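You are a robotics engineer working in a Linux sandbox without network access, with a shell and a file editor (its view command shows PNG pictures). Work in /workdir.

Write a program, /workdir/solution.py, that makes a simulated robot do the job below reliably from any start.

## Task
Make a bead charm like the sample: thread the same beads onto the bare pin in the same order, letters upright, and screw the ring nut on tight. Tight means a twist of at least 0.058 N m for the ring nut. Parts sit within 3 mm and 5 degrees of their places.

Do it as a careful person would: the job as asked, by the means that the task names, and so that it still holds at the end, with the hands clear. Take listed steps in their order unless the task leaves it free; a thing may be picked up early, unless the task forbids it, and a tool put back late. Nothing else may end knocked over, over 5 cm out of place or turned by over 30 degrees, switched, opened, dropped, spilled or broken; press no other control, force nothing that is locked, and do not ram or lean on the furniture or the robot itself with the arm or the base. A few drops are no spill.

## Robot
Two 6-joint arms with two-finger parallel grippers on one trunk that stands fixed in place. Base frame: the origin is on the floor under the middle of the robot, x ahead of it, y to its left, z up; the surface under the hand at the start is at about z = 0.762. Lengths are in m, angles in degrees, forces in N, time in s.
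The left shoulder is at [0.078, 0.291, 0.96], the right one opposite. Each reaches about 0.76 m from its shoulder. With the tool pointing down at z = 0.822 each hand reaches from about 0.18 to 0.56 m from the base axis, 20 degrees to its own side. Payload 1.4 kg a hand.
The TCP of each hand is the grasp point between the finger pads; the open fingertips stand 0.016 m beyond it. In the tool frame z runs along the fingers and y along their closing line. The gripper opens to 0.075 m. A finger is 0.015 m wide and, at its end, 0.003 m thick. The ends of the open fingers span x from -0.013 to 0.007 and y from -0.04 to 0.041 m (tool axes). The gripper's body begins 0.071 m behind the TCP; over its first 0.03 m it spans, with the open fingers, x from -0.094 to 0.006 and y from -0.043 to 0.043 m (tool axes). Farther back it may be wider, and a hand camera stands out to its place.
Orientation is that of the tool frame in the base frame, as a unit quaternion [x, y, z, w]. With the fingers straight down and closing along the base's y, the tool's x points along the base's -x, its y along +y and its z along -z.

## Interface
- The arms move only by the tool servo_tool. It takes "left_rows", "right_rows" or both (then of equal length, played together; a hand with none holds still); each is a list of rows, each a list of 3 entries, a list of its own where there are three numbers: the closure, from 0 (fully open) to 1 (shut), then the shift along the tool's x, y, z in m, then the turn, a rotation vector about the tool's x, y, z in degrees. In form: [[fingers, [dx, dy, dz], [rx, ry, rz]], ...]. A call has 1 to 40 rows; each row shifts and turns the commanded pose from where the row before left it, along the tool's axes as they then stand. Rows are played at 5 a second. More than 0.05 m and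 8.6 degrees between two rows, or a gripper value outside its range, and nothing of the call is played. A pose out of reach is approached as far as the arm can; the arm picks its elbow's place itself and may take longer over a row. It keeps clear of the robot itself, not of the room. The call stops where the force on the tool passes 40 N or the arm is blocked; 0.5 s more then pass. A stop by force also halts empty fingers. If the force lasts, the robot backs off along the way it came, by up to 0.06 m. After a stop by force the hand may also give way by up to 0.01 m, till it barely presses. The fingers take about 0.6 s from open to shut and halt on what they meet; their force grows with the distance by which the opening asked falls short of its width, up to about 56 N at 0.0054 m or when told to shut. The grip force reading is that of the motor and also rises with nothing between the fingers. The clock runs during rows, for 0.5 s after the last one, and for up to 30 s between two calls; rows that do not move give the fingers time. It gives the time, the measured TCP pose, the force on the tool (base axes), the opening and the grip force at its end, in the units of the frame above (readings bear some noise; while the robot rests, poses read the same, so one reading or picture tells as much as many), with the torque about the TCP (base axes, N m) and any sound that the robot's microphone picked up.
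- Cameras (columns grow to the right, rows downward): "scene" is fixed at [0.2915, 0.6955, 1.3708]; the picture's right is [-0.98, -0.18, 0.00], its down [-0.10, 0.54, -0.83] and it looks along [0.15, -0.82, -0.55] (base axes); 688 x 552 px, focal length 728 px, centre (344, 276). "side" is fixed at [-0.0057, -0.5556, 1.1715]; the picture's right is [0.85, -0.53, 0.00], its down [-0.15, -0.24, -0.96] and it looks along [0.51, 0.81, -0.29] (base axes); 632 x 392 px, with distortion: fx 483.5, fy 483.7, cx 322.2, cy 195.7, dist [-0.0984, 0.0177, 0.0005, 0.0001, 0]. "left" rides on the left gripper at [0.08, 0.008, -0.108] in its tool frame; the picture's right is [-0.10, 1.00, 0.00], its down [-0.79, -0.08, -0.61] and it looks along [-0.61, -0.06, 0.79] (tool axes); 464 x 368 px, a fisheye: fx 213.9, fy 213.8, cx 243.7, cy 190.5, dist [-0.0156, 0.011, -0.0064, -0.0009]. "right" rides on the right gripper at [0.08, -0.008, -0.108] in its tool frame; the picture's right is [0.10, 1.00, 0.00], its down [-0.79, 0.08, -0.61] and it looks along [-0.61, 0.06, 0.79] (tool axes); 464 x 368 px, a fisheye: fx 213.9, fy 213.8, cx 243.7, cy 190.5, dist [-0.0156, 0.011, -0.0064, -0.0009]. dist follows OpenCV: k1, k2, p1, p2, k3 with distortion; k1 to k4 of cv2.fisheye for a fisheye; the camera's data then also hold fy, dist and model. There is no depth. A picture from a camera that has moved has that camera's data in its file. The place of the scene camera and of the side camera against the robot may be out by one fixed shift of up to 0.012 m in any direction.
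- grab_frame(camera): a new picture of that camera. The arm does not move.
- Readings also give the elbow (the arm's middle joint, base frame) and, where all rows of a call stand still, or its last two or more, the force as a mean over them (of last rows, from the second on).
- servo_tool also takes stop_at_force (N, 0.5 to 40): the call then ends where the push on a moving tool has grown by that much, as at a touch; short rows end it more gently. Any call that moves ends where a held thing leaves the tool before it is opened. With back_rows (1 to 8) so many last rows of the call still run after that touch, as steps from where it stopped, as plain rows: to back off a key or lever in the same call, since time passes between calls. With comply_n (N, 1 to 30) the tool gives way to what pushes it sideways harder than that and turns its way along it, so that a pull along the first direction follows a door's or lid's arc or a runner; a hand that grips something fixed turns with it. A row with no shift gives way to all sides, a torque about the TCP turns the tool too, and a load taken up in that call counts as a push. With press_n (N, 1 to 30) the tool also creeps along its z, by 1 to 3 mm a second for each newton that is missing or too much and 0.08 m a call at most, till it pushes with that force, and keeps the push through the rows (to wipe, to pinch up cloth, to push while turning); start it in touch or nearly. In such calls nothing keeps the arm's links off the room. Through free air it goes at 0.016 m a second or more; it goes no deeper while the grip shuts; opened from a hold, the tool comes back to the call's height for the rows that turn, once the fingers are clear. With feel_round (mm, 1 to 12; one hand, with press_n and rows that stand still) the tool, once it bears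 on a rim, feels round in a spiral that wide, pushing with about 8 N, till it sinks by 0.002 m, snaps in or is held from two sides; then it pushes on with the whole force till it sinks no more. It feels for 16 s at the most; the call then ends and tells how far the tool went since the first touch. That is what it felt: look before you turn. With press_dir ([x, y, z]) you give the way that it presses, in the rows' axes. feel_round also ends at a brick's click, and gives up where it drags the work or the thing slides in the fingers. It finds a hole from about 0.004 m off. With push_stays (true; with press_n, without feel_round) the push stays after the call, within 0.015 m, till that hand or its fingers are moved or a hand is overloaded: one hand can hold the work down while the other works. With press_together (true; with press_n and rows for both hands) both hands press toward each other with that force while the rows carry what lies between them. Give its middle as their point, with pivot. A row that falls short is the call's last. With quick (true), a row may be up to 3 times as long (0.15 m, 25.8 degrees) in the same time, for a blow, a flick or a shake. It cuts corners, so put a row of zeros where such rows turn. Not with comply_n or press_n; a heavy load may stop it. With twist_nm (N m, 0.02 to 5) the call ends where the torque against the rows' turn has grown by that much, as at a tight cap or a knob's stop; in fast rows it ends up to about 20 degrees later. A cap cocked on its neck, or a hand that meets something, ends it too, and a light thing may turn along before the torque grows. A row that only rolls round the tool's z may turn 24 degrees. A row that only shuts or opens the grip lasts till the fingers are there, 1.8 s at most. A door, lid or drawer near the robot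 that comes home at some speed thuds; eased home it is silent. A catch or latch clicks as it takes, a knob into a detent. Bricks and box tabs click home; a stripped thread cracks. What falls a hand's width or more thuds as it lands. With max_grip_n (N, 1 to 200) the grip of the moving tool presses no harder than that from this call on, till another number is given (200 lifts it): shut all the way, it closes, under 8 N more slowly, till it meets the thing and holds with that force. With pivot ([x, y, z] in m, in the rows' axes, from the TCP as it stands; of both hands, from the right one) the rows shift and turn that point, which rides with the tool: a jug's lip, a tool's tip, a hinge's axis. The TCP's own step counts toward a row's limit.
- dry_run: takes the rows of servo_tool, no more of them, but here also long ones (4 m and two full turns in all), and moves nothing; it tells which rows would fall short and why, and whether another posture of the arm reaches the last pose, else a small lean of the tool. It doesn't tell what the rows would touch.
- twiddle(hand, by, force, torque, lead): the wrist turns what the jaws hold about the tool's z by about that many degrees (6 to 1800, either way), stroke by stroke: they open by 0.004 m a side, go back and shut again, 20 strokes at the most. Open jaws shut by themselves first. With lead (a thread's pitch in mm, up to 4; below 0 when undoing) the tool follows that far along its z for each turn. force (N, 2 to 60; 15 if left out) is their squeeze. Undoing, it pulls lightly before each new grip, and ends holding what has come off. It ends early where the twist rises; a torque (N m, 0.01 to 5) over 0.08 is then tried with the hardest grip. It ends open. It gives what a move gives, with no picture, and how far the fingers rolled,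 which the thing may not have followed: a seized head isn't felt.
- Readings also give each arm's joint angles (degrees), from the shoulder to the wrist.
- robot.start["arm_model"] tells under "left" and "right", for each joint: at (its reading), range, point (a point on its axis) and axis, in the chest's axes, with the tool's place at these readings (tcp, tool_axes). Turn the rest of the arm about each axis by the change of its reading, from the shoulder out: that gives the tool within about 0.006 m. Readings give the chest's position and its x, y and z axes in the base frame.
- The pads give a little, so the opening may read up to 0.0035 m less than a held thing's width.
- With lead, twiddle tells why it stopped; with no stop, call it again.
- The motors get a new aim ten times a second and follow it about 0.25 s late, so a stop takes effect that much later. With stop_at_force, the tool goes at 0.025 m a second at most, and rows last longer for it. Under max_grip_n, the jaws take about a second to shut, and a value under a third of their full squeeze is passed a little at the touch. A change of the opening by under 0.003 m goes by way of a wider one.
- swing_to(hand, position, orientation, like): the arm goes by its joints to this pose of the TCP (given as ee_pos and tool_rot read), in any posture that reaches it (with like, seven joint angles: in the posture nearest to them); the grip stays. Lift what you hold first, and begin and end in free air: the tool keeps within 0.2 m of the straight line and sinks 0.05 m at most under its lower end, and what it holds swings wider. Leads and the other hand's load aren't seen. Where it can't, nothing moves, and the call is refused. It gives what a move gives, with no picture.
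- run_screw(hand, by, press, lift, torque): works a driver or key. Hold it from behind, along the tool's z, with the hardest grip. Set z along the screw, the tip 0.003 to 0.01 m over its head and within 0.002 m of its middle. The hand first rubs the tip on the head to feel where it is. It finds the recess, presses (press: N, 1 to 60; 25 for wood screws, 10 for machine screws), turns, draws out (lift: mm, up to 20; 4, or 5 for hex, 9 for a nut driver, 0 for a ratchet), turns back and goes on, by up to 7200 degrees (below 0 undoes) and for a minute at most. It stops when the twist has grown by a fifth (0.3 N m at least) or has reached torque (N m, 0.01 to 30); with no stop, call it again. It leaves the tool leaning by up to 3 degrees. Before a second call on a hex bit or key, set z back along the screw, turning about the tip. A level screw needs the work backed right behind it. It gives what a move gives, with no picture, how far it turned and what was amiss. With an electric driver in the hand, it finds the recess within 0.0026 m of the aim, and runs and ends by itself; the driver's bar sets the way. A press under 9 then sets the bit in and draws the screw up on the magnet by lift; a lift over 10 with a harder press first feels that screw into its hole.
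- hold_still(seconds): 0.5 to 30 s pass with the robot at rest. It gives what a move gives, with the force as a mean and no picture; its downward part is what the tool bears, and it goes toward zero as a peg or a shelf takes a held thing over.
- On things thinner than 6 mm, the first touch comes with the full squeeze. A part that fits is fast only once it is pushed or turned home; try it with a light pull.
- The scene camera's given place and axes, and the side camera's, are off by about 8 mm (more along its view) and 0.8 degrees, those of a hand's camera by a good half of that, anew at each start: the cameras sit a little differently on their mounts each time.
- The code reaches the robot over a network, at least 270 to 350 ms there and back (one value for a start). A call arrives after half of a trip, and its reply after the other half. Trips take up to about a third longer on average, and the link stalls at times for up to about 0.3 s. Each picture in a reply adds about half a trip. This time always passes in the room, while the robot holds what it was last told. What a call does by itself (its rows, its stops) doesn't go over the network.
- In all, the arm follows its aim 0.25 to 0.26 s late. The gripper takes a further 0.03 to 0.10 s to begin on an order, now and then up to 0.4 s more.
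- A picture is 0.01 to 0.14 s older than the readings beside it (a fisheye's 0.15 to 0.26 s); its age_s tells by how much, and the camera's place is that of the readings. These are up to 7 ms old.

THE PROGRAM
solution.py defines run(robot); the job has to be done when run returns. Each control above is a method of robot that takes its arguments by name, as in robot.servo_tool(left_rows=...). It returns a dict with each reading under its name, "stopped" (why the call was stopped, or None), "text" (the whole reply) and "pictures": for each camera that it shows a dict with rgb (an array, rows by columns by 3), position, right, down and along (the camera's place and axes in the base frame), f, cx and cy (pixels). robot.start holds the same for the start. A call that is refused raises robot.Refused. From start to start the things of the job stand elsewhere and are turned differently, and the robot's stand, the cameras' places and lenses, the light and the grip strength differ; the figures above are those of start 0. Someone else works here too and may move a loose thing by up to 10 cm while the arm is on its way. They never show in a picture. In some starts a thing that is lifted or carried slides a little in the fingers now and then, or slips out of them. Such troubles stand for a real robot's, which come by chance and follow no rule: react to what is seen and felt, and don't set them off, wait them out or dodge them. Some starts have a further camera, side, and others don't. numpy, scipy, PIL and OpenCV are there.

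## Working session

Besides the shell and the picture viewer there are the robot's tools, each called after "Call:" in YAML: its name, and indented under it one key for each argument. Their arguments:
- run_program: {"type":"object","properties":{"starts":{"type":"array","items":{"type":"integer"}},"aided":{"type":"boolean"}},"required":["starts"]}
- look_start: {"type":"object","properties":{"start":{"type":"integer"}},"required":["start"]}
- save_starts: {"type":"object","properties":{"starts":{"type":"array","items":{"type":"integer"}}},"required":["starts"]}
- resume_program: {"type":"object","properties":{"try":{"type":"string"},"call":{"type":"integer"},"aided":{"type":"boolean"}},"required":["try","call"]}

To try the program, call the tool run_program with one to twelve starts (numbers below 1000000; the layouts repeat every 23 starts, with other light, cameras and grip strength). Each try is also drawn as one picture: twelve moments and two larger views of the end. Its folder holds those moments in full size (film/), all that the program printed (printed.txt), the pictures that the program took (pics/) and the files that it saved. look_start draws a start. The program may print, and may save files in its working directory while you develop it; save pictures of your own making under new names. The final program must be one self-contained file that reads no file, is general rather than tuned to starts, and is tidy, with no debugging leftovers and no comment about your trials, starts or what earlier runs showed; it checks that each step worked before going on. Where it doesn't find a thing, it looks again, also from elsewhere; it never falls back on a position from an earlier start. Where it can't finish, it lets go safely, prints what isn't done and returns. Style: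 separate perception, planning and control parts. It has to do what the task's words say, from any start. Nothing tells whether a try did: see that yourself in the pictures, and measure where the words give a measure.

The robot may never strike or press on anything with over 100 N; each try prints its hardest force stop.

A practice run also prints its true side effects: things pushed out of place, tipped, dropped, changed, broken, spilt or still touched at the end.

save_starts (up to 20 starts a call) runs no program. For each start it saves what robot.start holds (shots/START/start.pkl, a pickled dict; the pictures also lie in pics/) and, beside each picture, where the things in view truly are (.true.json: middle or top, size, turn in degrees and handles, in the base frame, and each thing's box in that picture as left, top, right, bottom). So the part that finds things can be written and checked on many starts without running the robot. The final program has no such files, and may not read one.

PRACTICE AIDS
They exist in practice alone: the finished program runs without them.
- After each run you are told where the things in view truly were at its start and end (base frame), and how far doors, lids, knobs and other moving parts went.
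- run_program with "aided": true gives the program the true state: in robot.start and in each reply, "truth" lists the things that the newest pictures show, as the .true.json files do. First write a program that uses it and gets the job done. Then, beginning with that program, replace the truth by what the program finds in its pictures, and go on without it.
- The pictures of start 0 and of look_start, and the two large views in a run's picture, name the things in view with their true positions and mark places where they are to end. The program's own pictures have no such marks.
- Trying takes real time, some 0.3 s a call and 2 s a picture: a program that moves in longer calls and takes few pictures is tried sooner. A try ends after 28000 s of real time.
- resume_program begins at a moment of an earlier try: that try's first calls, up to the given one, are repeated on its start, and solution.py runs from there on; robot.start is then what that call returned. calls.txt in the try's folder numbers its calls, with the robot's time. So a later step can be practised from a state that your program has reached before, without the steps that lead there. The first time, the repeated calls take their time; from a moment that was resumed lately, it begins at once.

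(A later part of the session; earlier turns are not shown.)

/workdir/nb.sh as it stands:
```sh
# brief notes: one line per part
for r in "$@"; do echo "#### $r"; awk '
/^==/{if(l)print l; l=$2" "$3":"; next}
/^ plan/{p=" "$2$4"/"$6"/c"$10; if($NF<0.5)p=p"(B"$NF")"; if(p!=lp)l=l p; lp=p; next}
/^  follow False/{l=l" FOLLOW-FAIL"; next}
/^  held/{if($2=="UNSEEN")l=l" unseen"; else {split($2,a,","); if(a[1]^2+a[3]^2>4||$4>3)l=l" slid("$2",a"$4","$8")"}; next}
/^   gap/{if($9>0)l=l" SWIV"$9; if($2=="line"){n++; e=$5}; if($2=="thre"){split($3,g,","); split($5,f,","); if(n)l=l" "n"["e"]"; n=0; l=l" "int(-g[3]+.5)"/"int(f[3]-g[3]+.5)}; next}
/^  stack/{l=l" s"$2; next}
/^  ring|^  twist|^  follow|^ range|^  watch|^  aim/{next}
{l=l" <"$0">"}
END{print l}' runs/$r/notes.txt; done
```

```bash
cd /workdir && sh nb.sh 025_start2 025_start5 025_start7 025_start8 025_start11 | cut -c1-900
```

```text
#### 025_start2
 < read btEKAMwp 0.14> <survey t 39.00 tip -4.5,4.7 btEKAMwp things 15 missing []>
black disc: R40/35/c0.0 slid(-1.3,0.1,-1.6,a48,t0) slid(1.2,0.6,1.4,a39,t0) 4[-0.9,0.4,5.8] 2/9 3[-1.7,0.3,7.7] 2/10 2[-1.6,0.9,8.9] 0/10 2[-2.8,1.0,10.2] 0/10 4[-1.7,0.0,10.3] -8/1 slid(-0.3,-0.2,-0.6,a28,t33) 4[-0.1,1.0,10.6] 33/42 28/41 4[-1.9,-0.5,10.0] -9/0 4[2.0,0.2,10.5] -9/1 slid(0.3,-0.8,0.2,a16,t33) slid(-0.1,-0.6,-0.1,a21,t35) 3[-6.5,-1.0,39.7] 32/44 31/45 4[-3.0,-0.7,11.8] -12/0 4[-1.9,-0.0,12.1] -12/0 slid(-3.3,0.1,-0.2,a14,t14) 4[0.6,-0.6,11.6] -11/0 <!! thread Setback the pin doesn't go into the hole> < > recover> < > set_down> R37/35/c0.0 R40/35/c0.5 3[-2.3,-0.5,2.6] -2/0 2[-2.9,-0.4,3.7] -3/0 3[-4.0,0.5,4.7] -4/0 1[-3.6,0.1,5.3] -4/0 1[-3.5,-0.0,5.6] -5/0 4[-2.7,0.1,6.5] -6/0 slid(-0.2,-0.1,-0.2,a10,t6) 4[0.4,-0.0,6.8] -4/1 4[2.2,0.8,6.6] 49/59 31/41 3[-2.2,-0.4,6.9] 0/6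 2[-2.5,0.2,7.8] 0/6 1[-2.4,-0.1,7.3] -1/6 2[-3.0,-0.2,8.2] -1/6 <!! thread Setback the pin doesn't go
teal barrel: R10/35/c0.0 <!! post_watch Setback the pin's tip doesn't show from aside> < > recover> < > set_down> R15/35/c0.0 R10/35/c0.4 <!! post_watch Setback the pin's tip doesn't show from aside> < > recover> < > set_down> R15/35/c0.0 R10/35/c0.4 <!! post_watch Setback the pin's tip doesn't show from aside> < > recover> < > set_down> R15/35/c0.0 R20/35/c0.4 unseen 4[-7.1,-0.1,-3.7] 6/3 unseen 14/11 s-0.95 s-0.77 < > jog> s-0.95 s-0.77 < > jog> s-0.95 s-0.77 < > jog> s-0.95 s-0.77 < > jog> s-0.95 s-0.77 < > jog> s-0.95 s-0.77 s-0.83 < > look_at> s-0.95 < > look_at> < > sweep> < > sweep> < > sweep> < > sweep> <!! approach Unfinished the teal barrel bead wasn't found> < > recover> <end t 1056.80 calls 845 cpu 133>
#### 025_start5
 < read btEKAMwp 0.16> <survey t 41.40 tip 1.2,11.0 btEKAMwp things 15 missing []>
black disc: R30/35/c0.0 3[0.9,0.1,-0.9] 1/0 4[2.1,-0.1,-2.0] 2/0 1[1.8,0.7,-1.9] 3/1 13/11 s-0.95 s0.56
teal barrel: L-70/35/c0.1 L-70/35/c0.2 1[-0.8,-0.7,1.4] 6/6 12/13 s-0.68 s0.23
green letter: L-86/35r-10/c4.1 L-86/35r-10/c3.8 slid(-1.4,-0.2,-1.7,a0,t10) 3[0.9,-0.0,1.9] 6/7 9/11 s-0.69 s0.44
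yellow letter: L-92/40/c4.9 L-92/40/c4.8 1[0.9,0.5,0.1] 7/7 11/11 s-0.79 s0.52
orange letter: L74/0r-10*/c24.0 L72/-0r-10*/c24.8 < > set_down> L-105/35/c0.8 L-69/35r10/c8.2 L-73/35r10/c2.6 slid(-1.5,-0.1,-1.9,a0,t11) 1[1.4,0.9,-0.4] 3/3 11/11 s-0.96 s0.38
pink letter: L39/35/c0.7 L43/35/c0.5 slid(1.5,0.0,1.9,a0,t2) 3[1.7,0.6,1.1] 0/0 2[1.3,0.2,1.8] -1/0 3[2.4,0.5,2.6] -2/0 3[2.4,0.2,2.1] -2/0 3[2.8,-0.3,3.1] -2/0 2[3.4,0.2,2.5] -2/0 4[4.0,-0.1,3.1] -2/0 2[3.1,-1.7,3.8] -2/0 2[3.3,-0.3,3.5] -2/0 4[4.3,0.2,2.4] -2/0 3[4.3,-0.1,2.5] -2/0 2[4.2,-0.4,3.3] -2/0 <!! thread Setback the pin doesn't go into the hole> < > recover> < > set_down> L-15/35/c0.0 L-13/35/c0.1 4[1.6,0.2,-1.7] 3/0 12/10 s-0.87 s0.63
white disc: L-80/35/c0.1 <  TOUCH 5.60> <!! check_load Setback the white disc bead isn't held as it should be> < > recover> < > look_at> R80/35/c0.2 R80/35/c0.3 3[-1.9,0.2,2.7] 5/8 14/17 s-0.56 s0.44
purple round: L-80/35/c0.1 4[2.3,0.6,3.2] 8/10 8/12 s0.37 s-0.87 < > jog> s0.31 s-0.87 < > jog> s0.27 s-0.87 < > jog> s0.35 s-0.87 < > jog> s0.33 s-0.87 < > jog> s0.31 s-0.87 s-0.82 < > look_at> s-0.79 < > look_at> < > sweep> < > sweep> < > sweep> < > sweep> <!! approach Unfinished the purple round bead wasn't found> < > recover> <end t 1228.50 calls 915 cpu 164>
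#### 025_start7
 < read btEKAMwp 0.18> <survey t 42.40 tip -20.1,10.4 btEKAMwp things 16 missing []>
black disc: R30/35/c0.0 4[-1.6,-0.3,2.9] -2/0 4[-1.0,-0.6,5.0] 10/16 14/19 s-0.95 s0.41
teal barrel: L-10/35/c0.0 2[1.5,0.4,-2.3] 6/3 12/10 s-0.88 s0.33
green letter: L42/35/c1.7 L42/35/c1.8 2[1.2,0.1,0.4] 5/6 10/11 s-0.83 s0.51
yellow letter: L-53/40r-10/c13.6 L-27/45*/c33.6 L-24/45*/c20.9 <  TOUCH 7.90> < > set_down> R60/35/c0.0 R29/40/c5.7 R34/40/c0.6 unseen 4[1.7,-0.5,1.2] 0/0 2[2.7,0.1,1.3] 0/0 2[3.2,-0.7,1.0] 0/0 2[3.3,-0.8,0.4] 0/0 3[4.0,-0.8,0.1] 0/0 2[3.2,-1.1,-0.2] 1/0 3[3.3,-0.3,-1.0] 1/0 3[3.4,-0.9,-1.7] 1/0 3[3.4,-0.5,-1.1] 2/0 4[3.6,-1.3,-1.7] 2/0 4[3.6,-1.0,-2.2] 2/0 4[4.2,-0.9,-2.1] 0/-2 <!! thread Setback the pin doesn't go into the hole> < > recover> < > set_down> R30/35/c0.0 unseen unseen 1[-1.8,-0.8,-0.2] 0/-1 unseen 1[-2.1,-1.0,0.5] 0/0 unseen 1[-2.4,-0.8,-0.2] 0/0 unseen unseen unseen unseen 4[-5.5,-0.2,0.5] 0/0 unseen unseen unseen unseen 4[-5.1,-0.4,-1.5] 2/0 unseen unseen unseen unseen 4[-5.4,-1.3,-1.8] 2/0 unseen unseen unseen 2[-5.8,-1.0,-2.0] 2/0 unseen unseen unseen unseen unseen 4[-5.9,-0.6,-2.3] 3/0 unseen 3/0 unseen unseen unseen 3[-5.8,-1.0,-2.7] 3/0 unseen 3/0 unseen unseen unse
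orange letter: R65/35/c0.1 R64/35/c0.1 <Traceback (most recent call last):> <  File "solution.py", line 2529, in run> <    try: _run(TAP)> <         ~~~~^^^^^> <  File "solution.py", line 2411, in run> <    job.do()> <    ~~~~~~^^> <  File "solution.py", line 1980, in do> <    self.add(kind)> <    ~~~~~~~~^^^^^^> <  File "solution.py", line 2460, in g> <    try: r = f(*a, **k)> <             ~^^^^^^^^^> <  File "solution.py", line 2204, in add> <    self.thread(hand, watch)> <    ~~~~~~~~~~~^^^^^^^^^^^^^> <  File "solution.py", line 2460, in g> <    try: r = f(*a, **k)> <             ~^^^^^^^^^> <  File "solution.py", line 2280, in thread> <    above = self.line_up(hand, watch, search.best() + 5 * MM * UP)> <  File "solution.py", line 2460, in g> <    try: r = f(*a, **k)> <             ~^^^^^^^^^> <  File "solution.py", line 2268, in line_up> <    hand.nudge(hand.load.foot, watch.aim + o
#### 025_start8
 < read btEKAMwp 0.17> <survey t 41.30 tip -9.7,-7.2 btEKAMwp things 13 missing []>
black disc: L-24/35r10/c4.5 L-69/30r10/c10.9 L-68/30r10/c5.6 2[1.3,0.1,2.4] -2/0 3[3.5,0.5,3.7] -4/0 1[2.5,0.2,4.0] -4/0 4[2.8,-0.0,5.7] -5/0 3[2.7,-0.3,6.8] -6/0 4[4.1,0.6,6.8] -6/0 4[6.6,0.5,6.9] -6/0 4[9.0,-1.1,7.0] -8/-1 4[4.4,1.1,6.2] -5/0 3[4.9,0.6,6.1] -5/0 4[5.8,1.1,6.0] -5/0 <!! hover Setback no clear view of the pin's tip> < > recover> < > set_down> L-30/35/c0.0 4[2.6,0.5,2.3] -2/0 4[2.5,0.6,3.3] -2/0 4[3.5,0.8,3.4] -2/0 3[3.7,-0.0,3.7] -2/0 4[3.4,0.5,3.7] -3/0 4[3.8,0.2,3.9] -3/0 2[5.5,0.7,3.9] -3/0 1[7.0,0.0,3.6] -2/0 1[6.4,0.1,3.4] -2/0 4[4.0,1.1,4.0] 4/8 16/20 4[4.4,0.2,3.9] -3/0 4[4.9,0.2,4.3] -3/0 <!! thread Setback the pin doesn't go into the hole> < > recover> < > set_down> 2[1.6,0.7,-2.0] 3/1 13/11 s-0.96 s0.41
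teal barrel: L-40/35/c0.0 L-40/35/c0.1 4[2.0,-0.1,1.9] 3/4 11/11 s-0.96 s0.25
green letter: L-5/35/c0.0 L-3/35/c0.1 4[3.2,0.0,2.9] -1/0 2[4.3,0.4,3.6] -3/0 1[4.9,0.4,3.8] -3/0 1[4.7,0.4,4.1] -3/0 2[4.6,0.3,4.3] -3/0 1[4.8,0.5,4.9] -4/0 4[5.6,0.5,4.7] -4/0 4[4.9,-0.6,5.0] -4/0 4[7.6,0.5,5.1] -4/0 4[10.3,0.4,4.9] -3/1 4[11.4,-0.7,4.3] -3/1 4[-13.6,1.2,25.2] 74/49 48/8 <!! thread Setback the pin doesn't go into the hole> < > recover> < > set_down> R44/35/c0.0 < gone> L-44/35/c0.0(B0.48) L-44/35/c0.1 <Traceback (most recent call last):> <  File "solution.py", line 2529, in run> <    try: _run(TAP)> <         ~~~~^^^^^> <  File "solution.py", line 2411, in run> <    job.do()> <    ~~~~~~^^> <  File "solution.py", line 1980, in do> <    self.add(kind)> <    ~~~~~~~~^^^^^^> <  File "solution.py", line 2460, in g> <    try: r = f(*a, **k)> <             ~^^^^^^^^^> <  File "solution.py", line 2204, in add> <    self.thread(hand, watch)> <    ~~~~~~~~~~~^^^^^^^^^^^^^> <  F
#### 025_start11
 < read btEKAMwp 0.15> <survey t 42.50 tip -12.5,4.8 btEKAMwp things 13 missing []>
black disc: R60/35/c1.8 R59/35/c0.0 4[1.4,0.6,3.0] 7/10 13/16 s-0.96 s0.49
teal barrel: L70/35/c0.6 L70/35/c0.7 4[1.2,0.8,1.8] 0/1 3[2.3,0.1,4.1] -2/0 2[2.6,0.1,3.3] 3/6 8/11 s-0.95 s0.24
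green letter: R109/35/c0.3 R106/35/c0.8 3[1.2,-0.1,2.8] 8/10 9/11 s-0.96 s0.58
yellow letter: L45/45r-10/c8.1 L47/45r-10/c8.6 3[0.9,-0.1,1.5] 5/7 8/11 s-0.95 s0.46
orange letter: L-25/35/c0.0 L-26/35/c24.1 < > set_down> L-15/35/c23.6 L-13/35/c23.7 < > set_down> L-15/35/c23.6 L-13/35/c23.7 < > set_down> L-15/35/c23.6 L-14/35/c23.7 < > set_down> L-15/35/c23.6 L-13/35/c23.7 < > set_down> L-15/35/c23.6 L-14/35/c23.6 < > set_down> L-15/35/c23.6 L-13/35/c23.7 < > set_down> L-15/35/c23.6 L-13/35/c23.9 < > set_down> L-15/35/c23.6 L-14/35/c23.7 < > set_down> L-15/35/c23.6 L-12/35/c23.8 < > set_down> <!! add Unfinished the orange letter bead couldn't be put on the pin> < > recover> <end t 771.00 calls 466 cpu 174>
```

```bash
cd /workdir && sh nb.sh 025_start13 025_start19 025_start21 025_start22 025_start1 | cut -c1-1100
```

```text
#### 025_start13
 < read btEKAMwp 0.14> <survey t 40.00 tip -18.5,-18.6 btEKAMwp things 14 missing []>
black disc: R20/35/c0.0 2[1.0,0.0,1.1] 0/0 2[1.1,0.0,2.3] 8/11 8/11 s-0.95 s0.40
teal barrel: R80/45r10/c37.3 R80/45r10/c35.0 <!! pick Setback the fingers can't get down to the teal barrel bead> < > recover> L80/45r10/c41.8 L80/45r10/c45.2 slid(0.0,0.9,0.0,a9,t1) 3[2.1,0.4,-0.1] 0/0 4[3.0,1.4,0.0] 0/0 2[3.2,0.9,0.1] 0/0 2[4.1,1.6,0.6] 0/0 3[3.9,0.5,-0.2] 1/0 3[4.7,0.8,0.0] 1/0 1[5.3,0.5,-0.2] 1/0 3[5.2,1.4,-0.6] 1/0 2[4.8,1.1,-0.8] 2/0 2[5.2,1.3,-1.8] 1/0 4[5.2,0.6,-1.4] 2/0 3[5.6,0.9,-1.7] 2/0 <!! thread Setback the pin doesn't go into the hole> < > recover> < > set_down> R50/35/c0.0 R50/35/c0.1 2[0.5,0.1,-0.7] 6/4 13/12 s-0.95 s0.25
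green letter: R48/35/c0.0 R46/35/c0.1 unseen 1[0.2,0.4,0.8] 7/7 11/11 s-0.95 s0.60
yellow letter: L-4/35/c0.0 L-2/35/c0.1 2[0.9,0.3,-0.1] 7/6 10/10 s-0.95 s0.43
orange letter: L-12/40/c0.6 < gone> L-31/35/c0.0(B0.44) L-32/40/c1.4 unseen unseen unseen unseen 1[0.5,1.0,0.9] 0/0 unseen unseen unseen 2[1.0,0.3,0.6] 3/4 10/11 s-0.87 s0.52
pink letter: R-19/35/c0.1 4[0.8,0.6,2.1] 5/9 8/11 s0.45 s-0.77 < > jog> s0.42 s-0.66 < > jog> s0.36 s-0.74 < > jog> s-0.88 s0.66
white disc: L-10/35/c0.0 1[-0.4,0.3,1.3] 0/0 2[0.0,-0.0,2.4] 5/8 8/11 s-0.33 s0.56
purple round: L-63/35r-10/c2.4 L-60/35r-10/c2.6 2[0.6,0.7,1.6] -1/0 1[0.9,0.8,3.0] -3/0 3[1.6,0.7,3.7] -3/0 2[2.2,0.5,4.3] -4/0 4[0.7,-3.0,7.8] 2/10 4[-0.3,-3.6,8.8] 0/9 4[-0.3,-6.2,10.5] -2/8 4[-1.0,-6.6,11.5] -4/7 <Traceback (most recent call last):> <  File "solution.py", line 2529, in run> <    try: _run(TAP)> <         ~~~~^^^^^> <  File "solution.py", line 2411, in run> <    job.do()> <    ~~~~~~^^> <  File "solution.py", line 1980, in do> <    self.add(kind)> <    ~~~~~~~~^^^^^^> <  File "solution.py", line 2460, in g> <    try: r = f(*a, **k)> <             ~^^^^^^^^^> <  File "solution.py", line 2204, in add> <    self.thread(hand, watch)> <    ~~~~~~~~~~~^^^^^^^^^^^^^> <  File "solution.py", line 2460, in g> <    try: r = f(*a, **k)> <             ~^^^^^^^^^> <  File "solution.py", line 2280, in thread> <    above = self.line_up(hand, watch, search.best() + 5 * MM * UP)> <  File "solution.py", line 2460, in g> <    try: r = f(*a, **k)> <             ~^^^^^^^^^> <  File "solution.py", line 2268, in line_up> <    hand.nudge(hand.load.foot, watch.aim + offset, 0.4 * MM, 1.5 * 
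#### 025_start19
 < read btEKAMwp 0.11> <survey t 41.10 tip -10.7,-7.3 btEKAMwp things 14 missing []>
black disc: R10/35/c0.2 R10/35/c0.1 2[2.0,-0.4,0.8] 0/0 2[2.9,-0.2,1.7] -1/0 2[3.2,-0.6,2.8] -2/0 3[3.6,-0.6,2.8] -2/0 2[3.8,-0.6,3.9] -3/0 2[4.4,0.1,4.1] -3/0 4[4.0,-0.2,4.6] -4/0 1[2.7,-0.6,4.8] -4/0 1[2.4,-0.9,4.8] -4/0 4[3.0,-0.9,4.8] -4/0 4[7.5,0.4,4.9] -4/1 4[17.8,0.7,25.8] 35/41 36/41 s-0.95 s0.39
teal barrel: R30/45/c1.9 R30/45/c1.7 unseen 3[2.4,-0.2,2.2] -2/0 2[2.3,-0.1,3.5] -3/0 1[3.4,-0.5,4.1] -3/0 1[3.3,0.2,4.5] -4/0 1[3.5,0.3,5.3] -4/0 4[6.3,0.0,5.1] -4/0 4[8.0,1.0,5.2] 42/48 28/33 4[3.6,-0.0,6.0] -5/0 2[3.6,-0.2,7.2] 15/24 20/26 slid(0.1,-0.3,0.1,a8,t7) 4[3.8,-0.9,7.0] -5/1 4[5.9,-1.7,6.7] -4/1 4[4.1,-0.5,6.7] -6/0 <!! thread Setback the pin doesn't go into the hole> < > recover> < > set_down> R30/35/c0.0 4[-0.2,0.2,-1.3] 6/4 13/13 s-0.95 s0.24
green letter: R-3/35/c0.0 R0/35/c0.2 2[1.9,-0.8,1.2] 8/9 10/11 s0.41 s-0.84 < > jog> s-0.95 s0.56
yellow letter: R102/40/c0.9 R101/40/c1.0 unseen unseen 2[0.4,-0.2,3.3] 5/7 13/16 s-0.95 s0.59
orange letter: L-8/35/c0.1 L-6/35/c0.1 unseen 3[1.0,0.8,1.9] 5/7 10/11 s0.31 s-0.50 < > jog> s-0.83 s0.42
pink letter: R73/-5r-20*/c31.4 R67/-15r-20*/c44.8 <  TOUCH 6.00> < > set_down> R75/35/c0.2 R77/35*/c25.0 < > set_down> R-55/-25/c6.3 R-53/-25/c7.1 slid(-2.0,0.1,-1.0,a0,t1) slid(2.0,-0.2,1.0,a0,t1) 3[1.7,0.3,2.2] 6/9 9/11 s-0.82 s0.64
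white disc: L-10/35/c7.6 L-10/35/c0.3 <!! check_load Setback the white disc bead isn't held as it should be> < > recover> R40/35/c85.6(B0.41) < gone> L20/40/c0.9(B0.43) L20/40/c0.9 <!! check_load Setback the white disc bead isn't held as it should be> < > recover> < > look_at> < > sweep> < > sweep> L-50/45/c8.4 L-50/45/c0.9 <!! check_load Setback the white disc bead isn't held as it should be> < > recover> < > look_at> < > sweep> < > sweep> L-10/40/c5.0 <Traceback (most recent call last):> <  File "solution.py", line 2529, in run> <    try: _run(TAP)> <         ~~~~^^^^^> <  File "solution.py", line 2411, in run> <    job.do()> <    ~~~~~~^^> <  File "solution.py", line 1980, in do> <    self.add(kind)> <    ~~~~~~~~^^^^^^> <  File "solution.py", line 2460, in g> <    try: r = f(*a, **k)> <             ~^^^^^^^^^> <  File "solution.py", line 2196, in add> <    was_at_pin, hand = None, self.pick(kind)> <                             ~~~~~~~~~^^^^^^> <  File "solution.py", line 2460, in g> <    try: r = f(*a, **k)> <             ~^^^^^^^^^> <  File "solution.py", line 2124, in pick> <  
#### 025_start21
 < read btEKAMwp 0.20> <survey t 42.70 tip 1.2,-13.6 btEKAMwp things 14 missing []>
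black disc: R30/35/c0.0 R30/35/c0.1 slid(1.5,-0.0,1.9,a42,t0) slid(-2.7,-0.0,-3.4,a0,t0) < > set_down> R37/35/c0.0 R40/35/c0.5 slid(-2.1,0.4,-2.7,a25,t0) < > set_down> R37/35/c0.0 R40/35/c0.3 slid(-1.9,0.4,-2.5,a31,t0) < > set_down> R37/35/c0.0 R40/35/c0.3 slid(-2.2,0.4,-2.8,a33,t0) < > set_down> R36/35/c0.0 R40/35/c0.4 4[1.3,-0.2,-1.2] 3/0 3/0 4[1.5,0.7,-1.8] 7/4 12/9 s-0.95 s0.54
teal barrel: R40/35/c0.0 unseen 1[0.8,-0.4,0.6] -1/0 4[1.7,-0.1,3.9] -2/0 4[1.8,-1.0,3.5] 2/6 4[1.8,-0.7,4.6] 6/11 6/11 s-0.95 s0.28
green letter: L1/40*/c17.1 <!! check_load Setback the green letter bead isn't held as it should be> < > recover> < > look_at> < > sweep> < > sweep> L23/45r-10/c4.7 L23/45r-10/c4.2 unseen slid(2.2,0.1,2.0,a0,t3) 1[0.3,0.0,1.4] 0/0 1[0.8,0.1,1.8] 4/7 8/11 s-0.96 s0.54
yellow letter: R125/40/c2.1 unseen 2[-0.1,-0.2,2.8] 9/11 9/11 s-0.96 s0.56
orange letter: L-38/35/c0.1 L-37/35/c0.3 2[2.7,0.3,0.8] 2/2 3[3.3,1.0,2.5] -1/0 1[3.9,0.5,3.3] -2/0 4[4.1,0.5,4.3] -3/0 4[4.3,-1.2,5.6] -4/0 2[4.6,-0.9,5.8] -4/0 4[4.8,-1.2,6.3] -5/0 4[4.6,-1.9,7.1] -5/0 4[6.6,-2.3,6.8] -5/0 4[8.9,-2.2,5.5] -5/0 4[10.6,-2.4,6.2] 63/68 61/68 3[4.2,-9.6,7.8] 1/9 <!! thread Setback the pin doesn't go into the hole> < > recover> < > set_down> L-30/35/c0.0 L-28/35/c0.1 4[1.2,-0.9,1.2] 4/3 12/11 s0.58 s-0.53 < > jog> s0.57 s-0.50 < > jog> s0.30 s-0.53 < > jog> s-0.75 s0.44
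pink letter: L-13/35/c0.1 L-14/35/c0.1 2[1.0,-1.0,-3.1] 4/1 16/14 s-0.80 s0.64
white disc: R20/35/c0.0 2[0.1,-0.7,0.7] 10/11 15/16 s-0.51 s0.72
purple round: R50/35/c0.0 <Traceback (most recent call last):> <  File "solution.py", line 2529, in run> <    try: _run(TAP)> <         ~~~~^^^^^> <  File "solution.py", line 2411, in run> <    job.do()> <    ~~~~~~^^> <  File "solution.py", line 1980, in do> <    self.add(kind)> <    ~~~~~~~~^^^^^^> <  File "solution.py", line 2460, in g> <    try: r = f(*a, **k)> <             ~^^^^^^^^^> <  File "solution.py", line 2196, in add> <    was_at_pin, hand = None, self.pick(kind)> <                             ~~~~~~~~~^^^^^^> <  File "solution.py", line 2460, in g> <    try: r = f(*a, **k)> <             ~^^^^^^^^^> <  File "solution.py", line 2126, in pick> <    self.heed(hand.move(grasp.pose.shifted(NEAR_HEIGHT * UP), speed=0.5))> <              ~~~~~~~~~^^^^^^^^^^^^^^^^^^^^^^^^^^^^^^^^^^^^^^^^^^^^^^^^^> <  File "solution.py", line 1905, in move> <    return self.follow(self.model.joints(line, self.play), **options)> <           ~~~~~~~~~~~^^^^^^^^^^^^^^^^^^^^^^^^^^^^^^^^^^^^^^^^^^^^^^^> <  File "solution.py", line 1895, in follow> <    return self._play((aims + leads)[1:], **options
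#### 025_start22
 < read btEKAMwp 0.26> <survey t 39.80 tip 6.2,-1.6 btEKAMwp things 15 missing []>
black disc: R60/35/c0.0 3[0.5,-0.2,2.3] 9/11 10/11 s0.55 s-0.64 < > jog> s-0.94 s0.44
teal barrel: L-20/35/c0.0 4[-0.1,0.7,0.8] 0/0 3[0.3,0.5,1.3] 4/5 14/16 s-0.96 s0.38
green letter: L-88/35r-10/c2.6 3[0.2,-0.2,1.9] 4/5 10/11 s-0.95 s0.47
yellow letter: L39/35/c0.2 L45/35/c0.6 unseen 3[0.4,0.4,1.6] 7/9 13/14 s-0.96 s0.39
orange letter: R93/45/c0.9 R91/45/c1.0 3[1.7,0.3,1.0] 1/2 2[2.0,0.4,1.1] 0/0 2[2.2,-0.1,1.0] 0/0 3[3.1,0.1,1.2] 0/0 1[3.0,0.3,1.2] 0/0 3[3.3,0.3,1.3] 0/0 3[4.4,0.0,1.0] 0/0 2[4.2,-0.1,0.5] 0/0 4[3.9,0.0,0.2] 0/0 3[4.5,0.2,-0.1] 1/0 4[4.0,0.9,-0.4] 1/0 4[4.2,0.8,-0.4] 1/0 <!! thread Setback the pin doesn't go into the hole> < > recover> < > set_down> R30/35/c0.0 R30/35/c0.1 unseen 2[-0.5,-0.3,1.3] 6/6 13/13 s-0.65 s0.48
pink letter: L80/40r-10/c7.7 L89/40r-10*/c30.0 <  TOUCH 6.30> < > set_down> L30/-15/c6.1 L32/-15/c6.9 <  TOUCH 6.40> 4[1.2,-0.5,2.3] 8/11 8/11 s-0.81 s0.64
white disc: L-70/35/c0.0 L-70/35/c0.1 <  TOUCH 5.60> 3[2.8,0.5,1.6] 0/0 1[2.8,0.5,1.4] -1/0 3[3.3,0.9,3.1] -2/0 2[3.6,0.2,3.2] -3/0 4[3.7,0.5,3.8] -3/0 3[3.7,0.6,4.4] -3/0 2[4.6,0.6,4.7] -4/0 3[4.1,0.7,4.6] -4/0 1[5.7,1.2,4.0] -3/0 2[5.6,0.8,4.3] -3/0 2[5.5,1.4,4.3] -3/0 2[5.5,1.2,4.2] -3/0 <!! thread Setback the pin doesn't go into the hole> < > recover> < > set_down> L-35/35/c0.0 L-40/35/c0.5 <Traceback (most recent call last):> <  File "solution.py", line 2529, in run> <    try: _run(TAP)> <         ~~~~^^^^^> <  File "solution.py", line 2411, in run> <    job.do()> <    ~~~~~~^^> <  File "solution.py", line 1980, in do> <    self.add(kind)> <    ~~~~~~~~^^^^^^> <  File "solution.py", line 2460, in g> <    try: r = f(*a, **k)> <             ~^^^^^^^^^> <  File "solution.py", line 2196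, in add> <    was_at_pin, hand = None, self.pick(kind)> <                             ~~~~~~~~~^^^^^^> <  File "solution.py", line 2460, in g> <    try: r = f(*a, **k)> <             ~^^^^^^^^^> <  File "solution.py", line 2127, in pick> <    hand.nudge(np.zeros(3), grasp.pose.p + NEAR_HEIGHT * UP, 1
#### 025_start1
 < read btEKAMwp 0.13> <survey t 40.10 tip -5.9,1.3 btEKAMwp things 15 missing []>
black disc: L-29/10r-10/c31.5 L-50/10/c36.0 < > set_down> L-50/35/c0.1 2[1.3,0.1,0.0] 6/7 10/11 s-0.79 s0.40
teal barrel: L-20/35/c0.0 L-20/35/c0.1 4[0.9,0.6,2.0] 4/6 8/11 s-0.95 s0.32
green letter: R18/35/c0.0 < gone> R15/35/c0.1(B0.46) R15/35/c0.1 unseen 3[1.7,0.3,0.6] 3/3 11/11 s-0.95 s0.63
yellow letter: R57/35/c0.0 R53/35/c0.2 unseen 4[1.4,-0.4,2.3] 3/6 9/11 s-0.95 s0.58
orange letter: R76/35/c0.0 R76/35/c0.1 4[1.6,0.6,1.2] 0/0 4[2.0,-0.2,2.7] -2/0 3[2.1,0.1,3.2] -3/0 2[2.2,-0.3,3.6] -3/0 4[2.1,-0.2,4.4] -3/0 2[2.1,-0.5,4.3] -3/0 4[1.7,-0.6,4.6] -3/0 3[2.0,0.1,4.4] -3/0 3[0.7,0.9,5.1] -4/0 4[2.9,0.6,4.9] -4/0 4[2.8,0.2,4.7] -4/0 4[4.3,1.1,4.8] -4/0 <!! thread Setback the pin doesn't go into the hole> < > recover> < > set_down> <  ROUTE 3 -7.6,-7.6,82.9> <!! travel Setback the arm was held back> < > look_at> < > sweep> < > sweep> L-40/35/c0.0 L-134/-20r10/c14.4 L-130/-15r10/c9.5 <!! pick Setback the fingers can't get down to the orange letter bead> < > recover> L-130/-15r10/c18.9 L-131/-15r10/c18.9 <!! pick Setback the fingers can't get down to the orange letter bead> < > recover> R38/45r-10*/c20.9 R37/45/c20.0 unseen < > set_down> L-15/35/c0.1 R15/35/c6.0 R16/35/c0.2 2[0.5,0.1,-0.0] 1/1 1[-0.6,0.4,1.2] 0/0 4[-2.2,0.6,1.4] 0/0 4[-3.0,0.1,2.1] 0/0 2[-2.4,-1.0,2.0] 8/9 10/11 s0.39 s-0.48 < > jog> s0.43 s-0.49 < > jog> s0.35 s-0.48 < > jog> s0.44 s-0.47 < > jog> s0.23 s-0.47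 < > jog> s-0.74 s0.45
pink letter: R28/35r10/c2.3 R27/35r10/c2.3 1[0.6,-0.4,0.6] 0/0 3[2.2,-0.6,1.9] 3/4 10/11 s0.50 s-0.75 < > jog> s0.42 s-0.73 < > jog> s0.22 s-0.81 < > jog> s0.26 s-0.75 < > jog> s0.17 s-0.79 < > jog> s-0.83 s0.62
white disc: R30/45/c0.7 <Traceback (most recent call last):> <  File "solution.py", line 2529, in run> <    try: _run(TAP)> <         ~~~~^^^^^> <  File "solution.py", line 2411, in run> <    job.do()> <    ~~~~~~^^> <  File "solution.py", line 1980, in do> <    self.add(kind)> <    ~~~~~~~~^^^^^^> <  File "solution.py", line 2460, in g> <    try: r = f(*a, **k)> <             ~^^^^^^^^^> <  File "solution.py", line 2196, in add> <    was_at_pin, hand = None, self.pick(kind)> <                             ~~~~~~~~~^^^^^^> <  File "solution.py", line 2460, in g> <    try: r = f(*a, **k)> <             ~^^^^^^^^^> <  File "solution.py", line 2139, in pick> <    hand.set_fingers(0, rows=6, max_grip_n=self.CARRY_GRIP)> <    ~~~~~~~~~~~~~~~~^^^^^^^^^^^^^^^^^^^^^^^^^^^^^^^^^^^^^^^> <  File "solution.py", line 1944, in set_fingers> <    self._play([self.joints + self.lead] * rows, **options)> <    ~~~~~~~~~~^^^^^^^^^^^^^^^^^^^^^^^^^^^^^^^^^^^^^^^^^^^^^> <  File "solution.py", line 1876, in _play> <    reply = self.robot.servo_tool(**{f"{self.side}_rows": rows}, **options)> <  File "solution
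```

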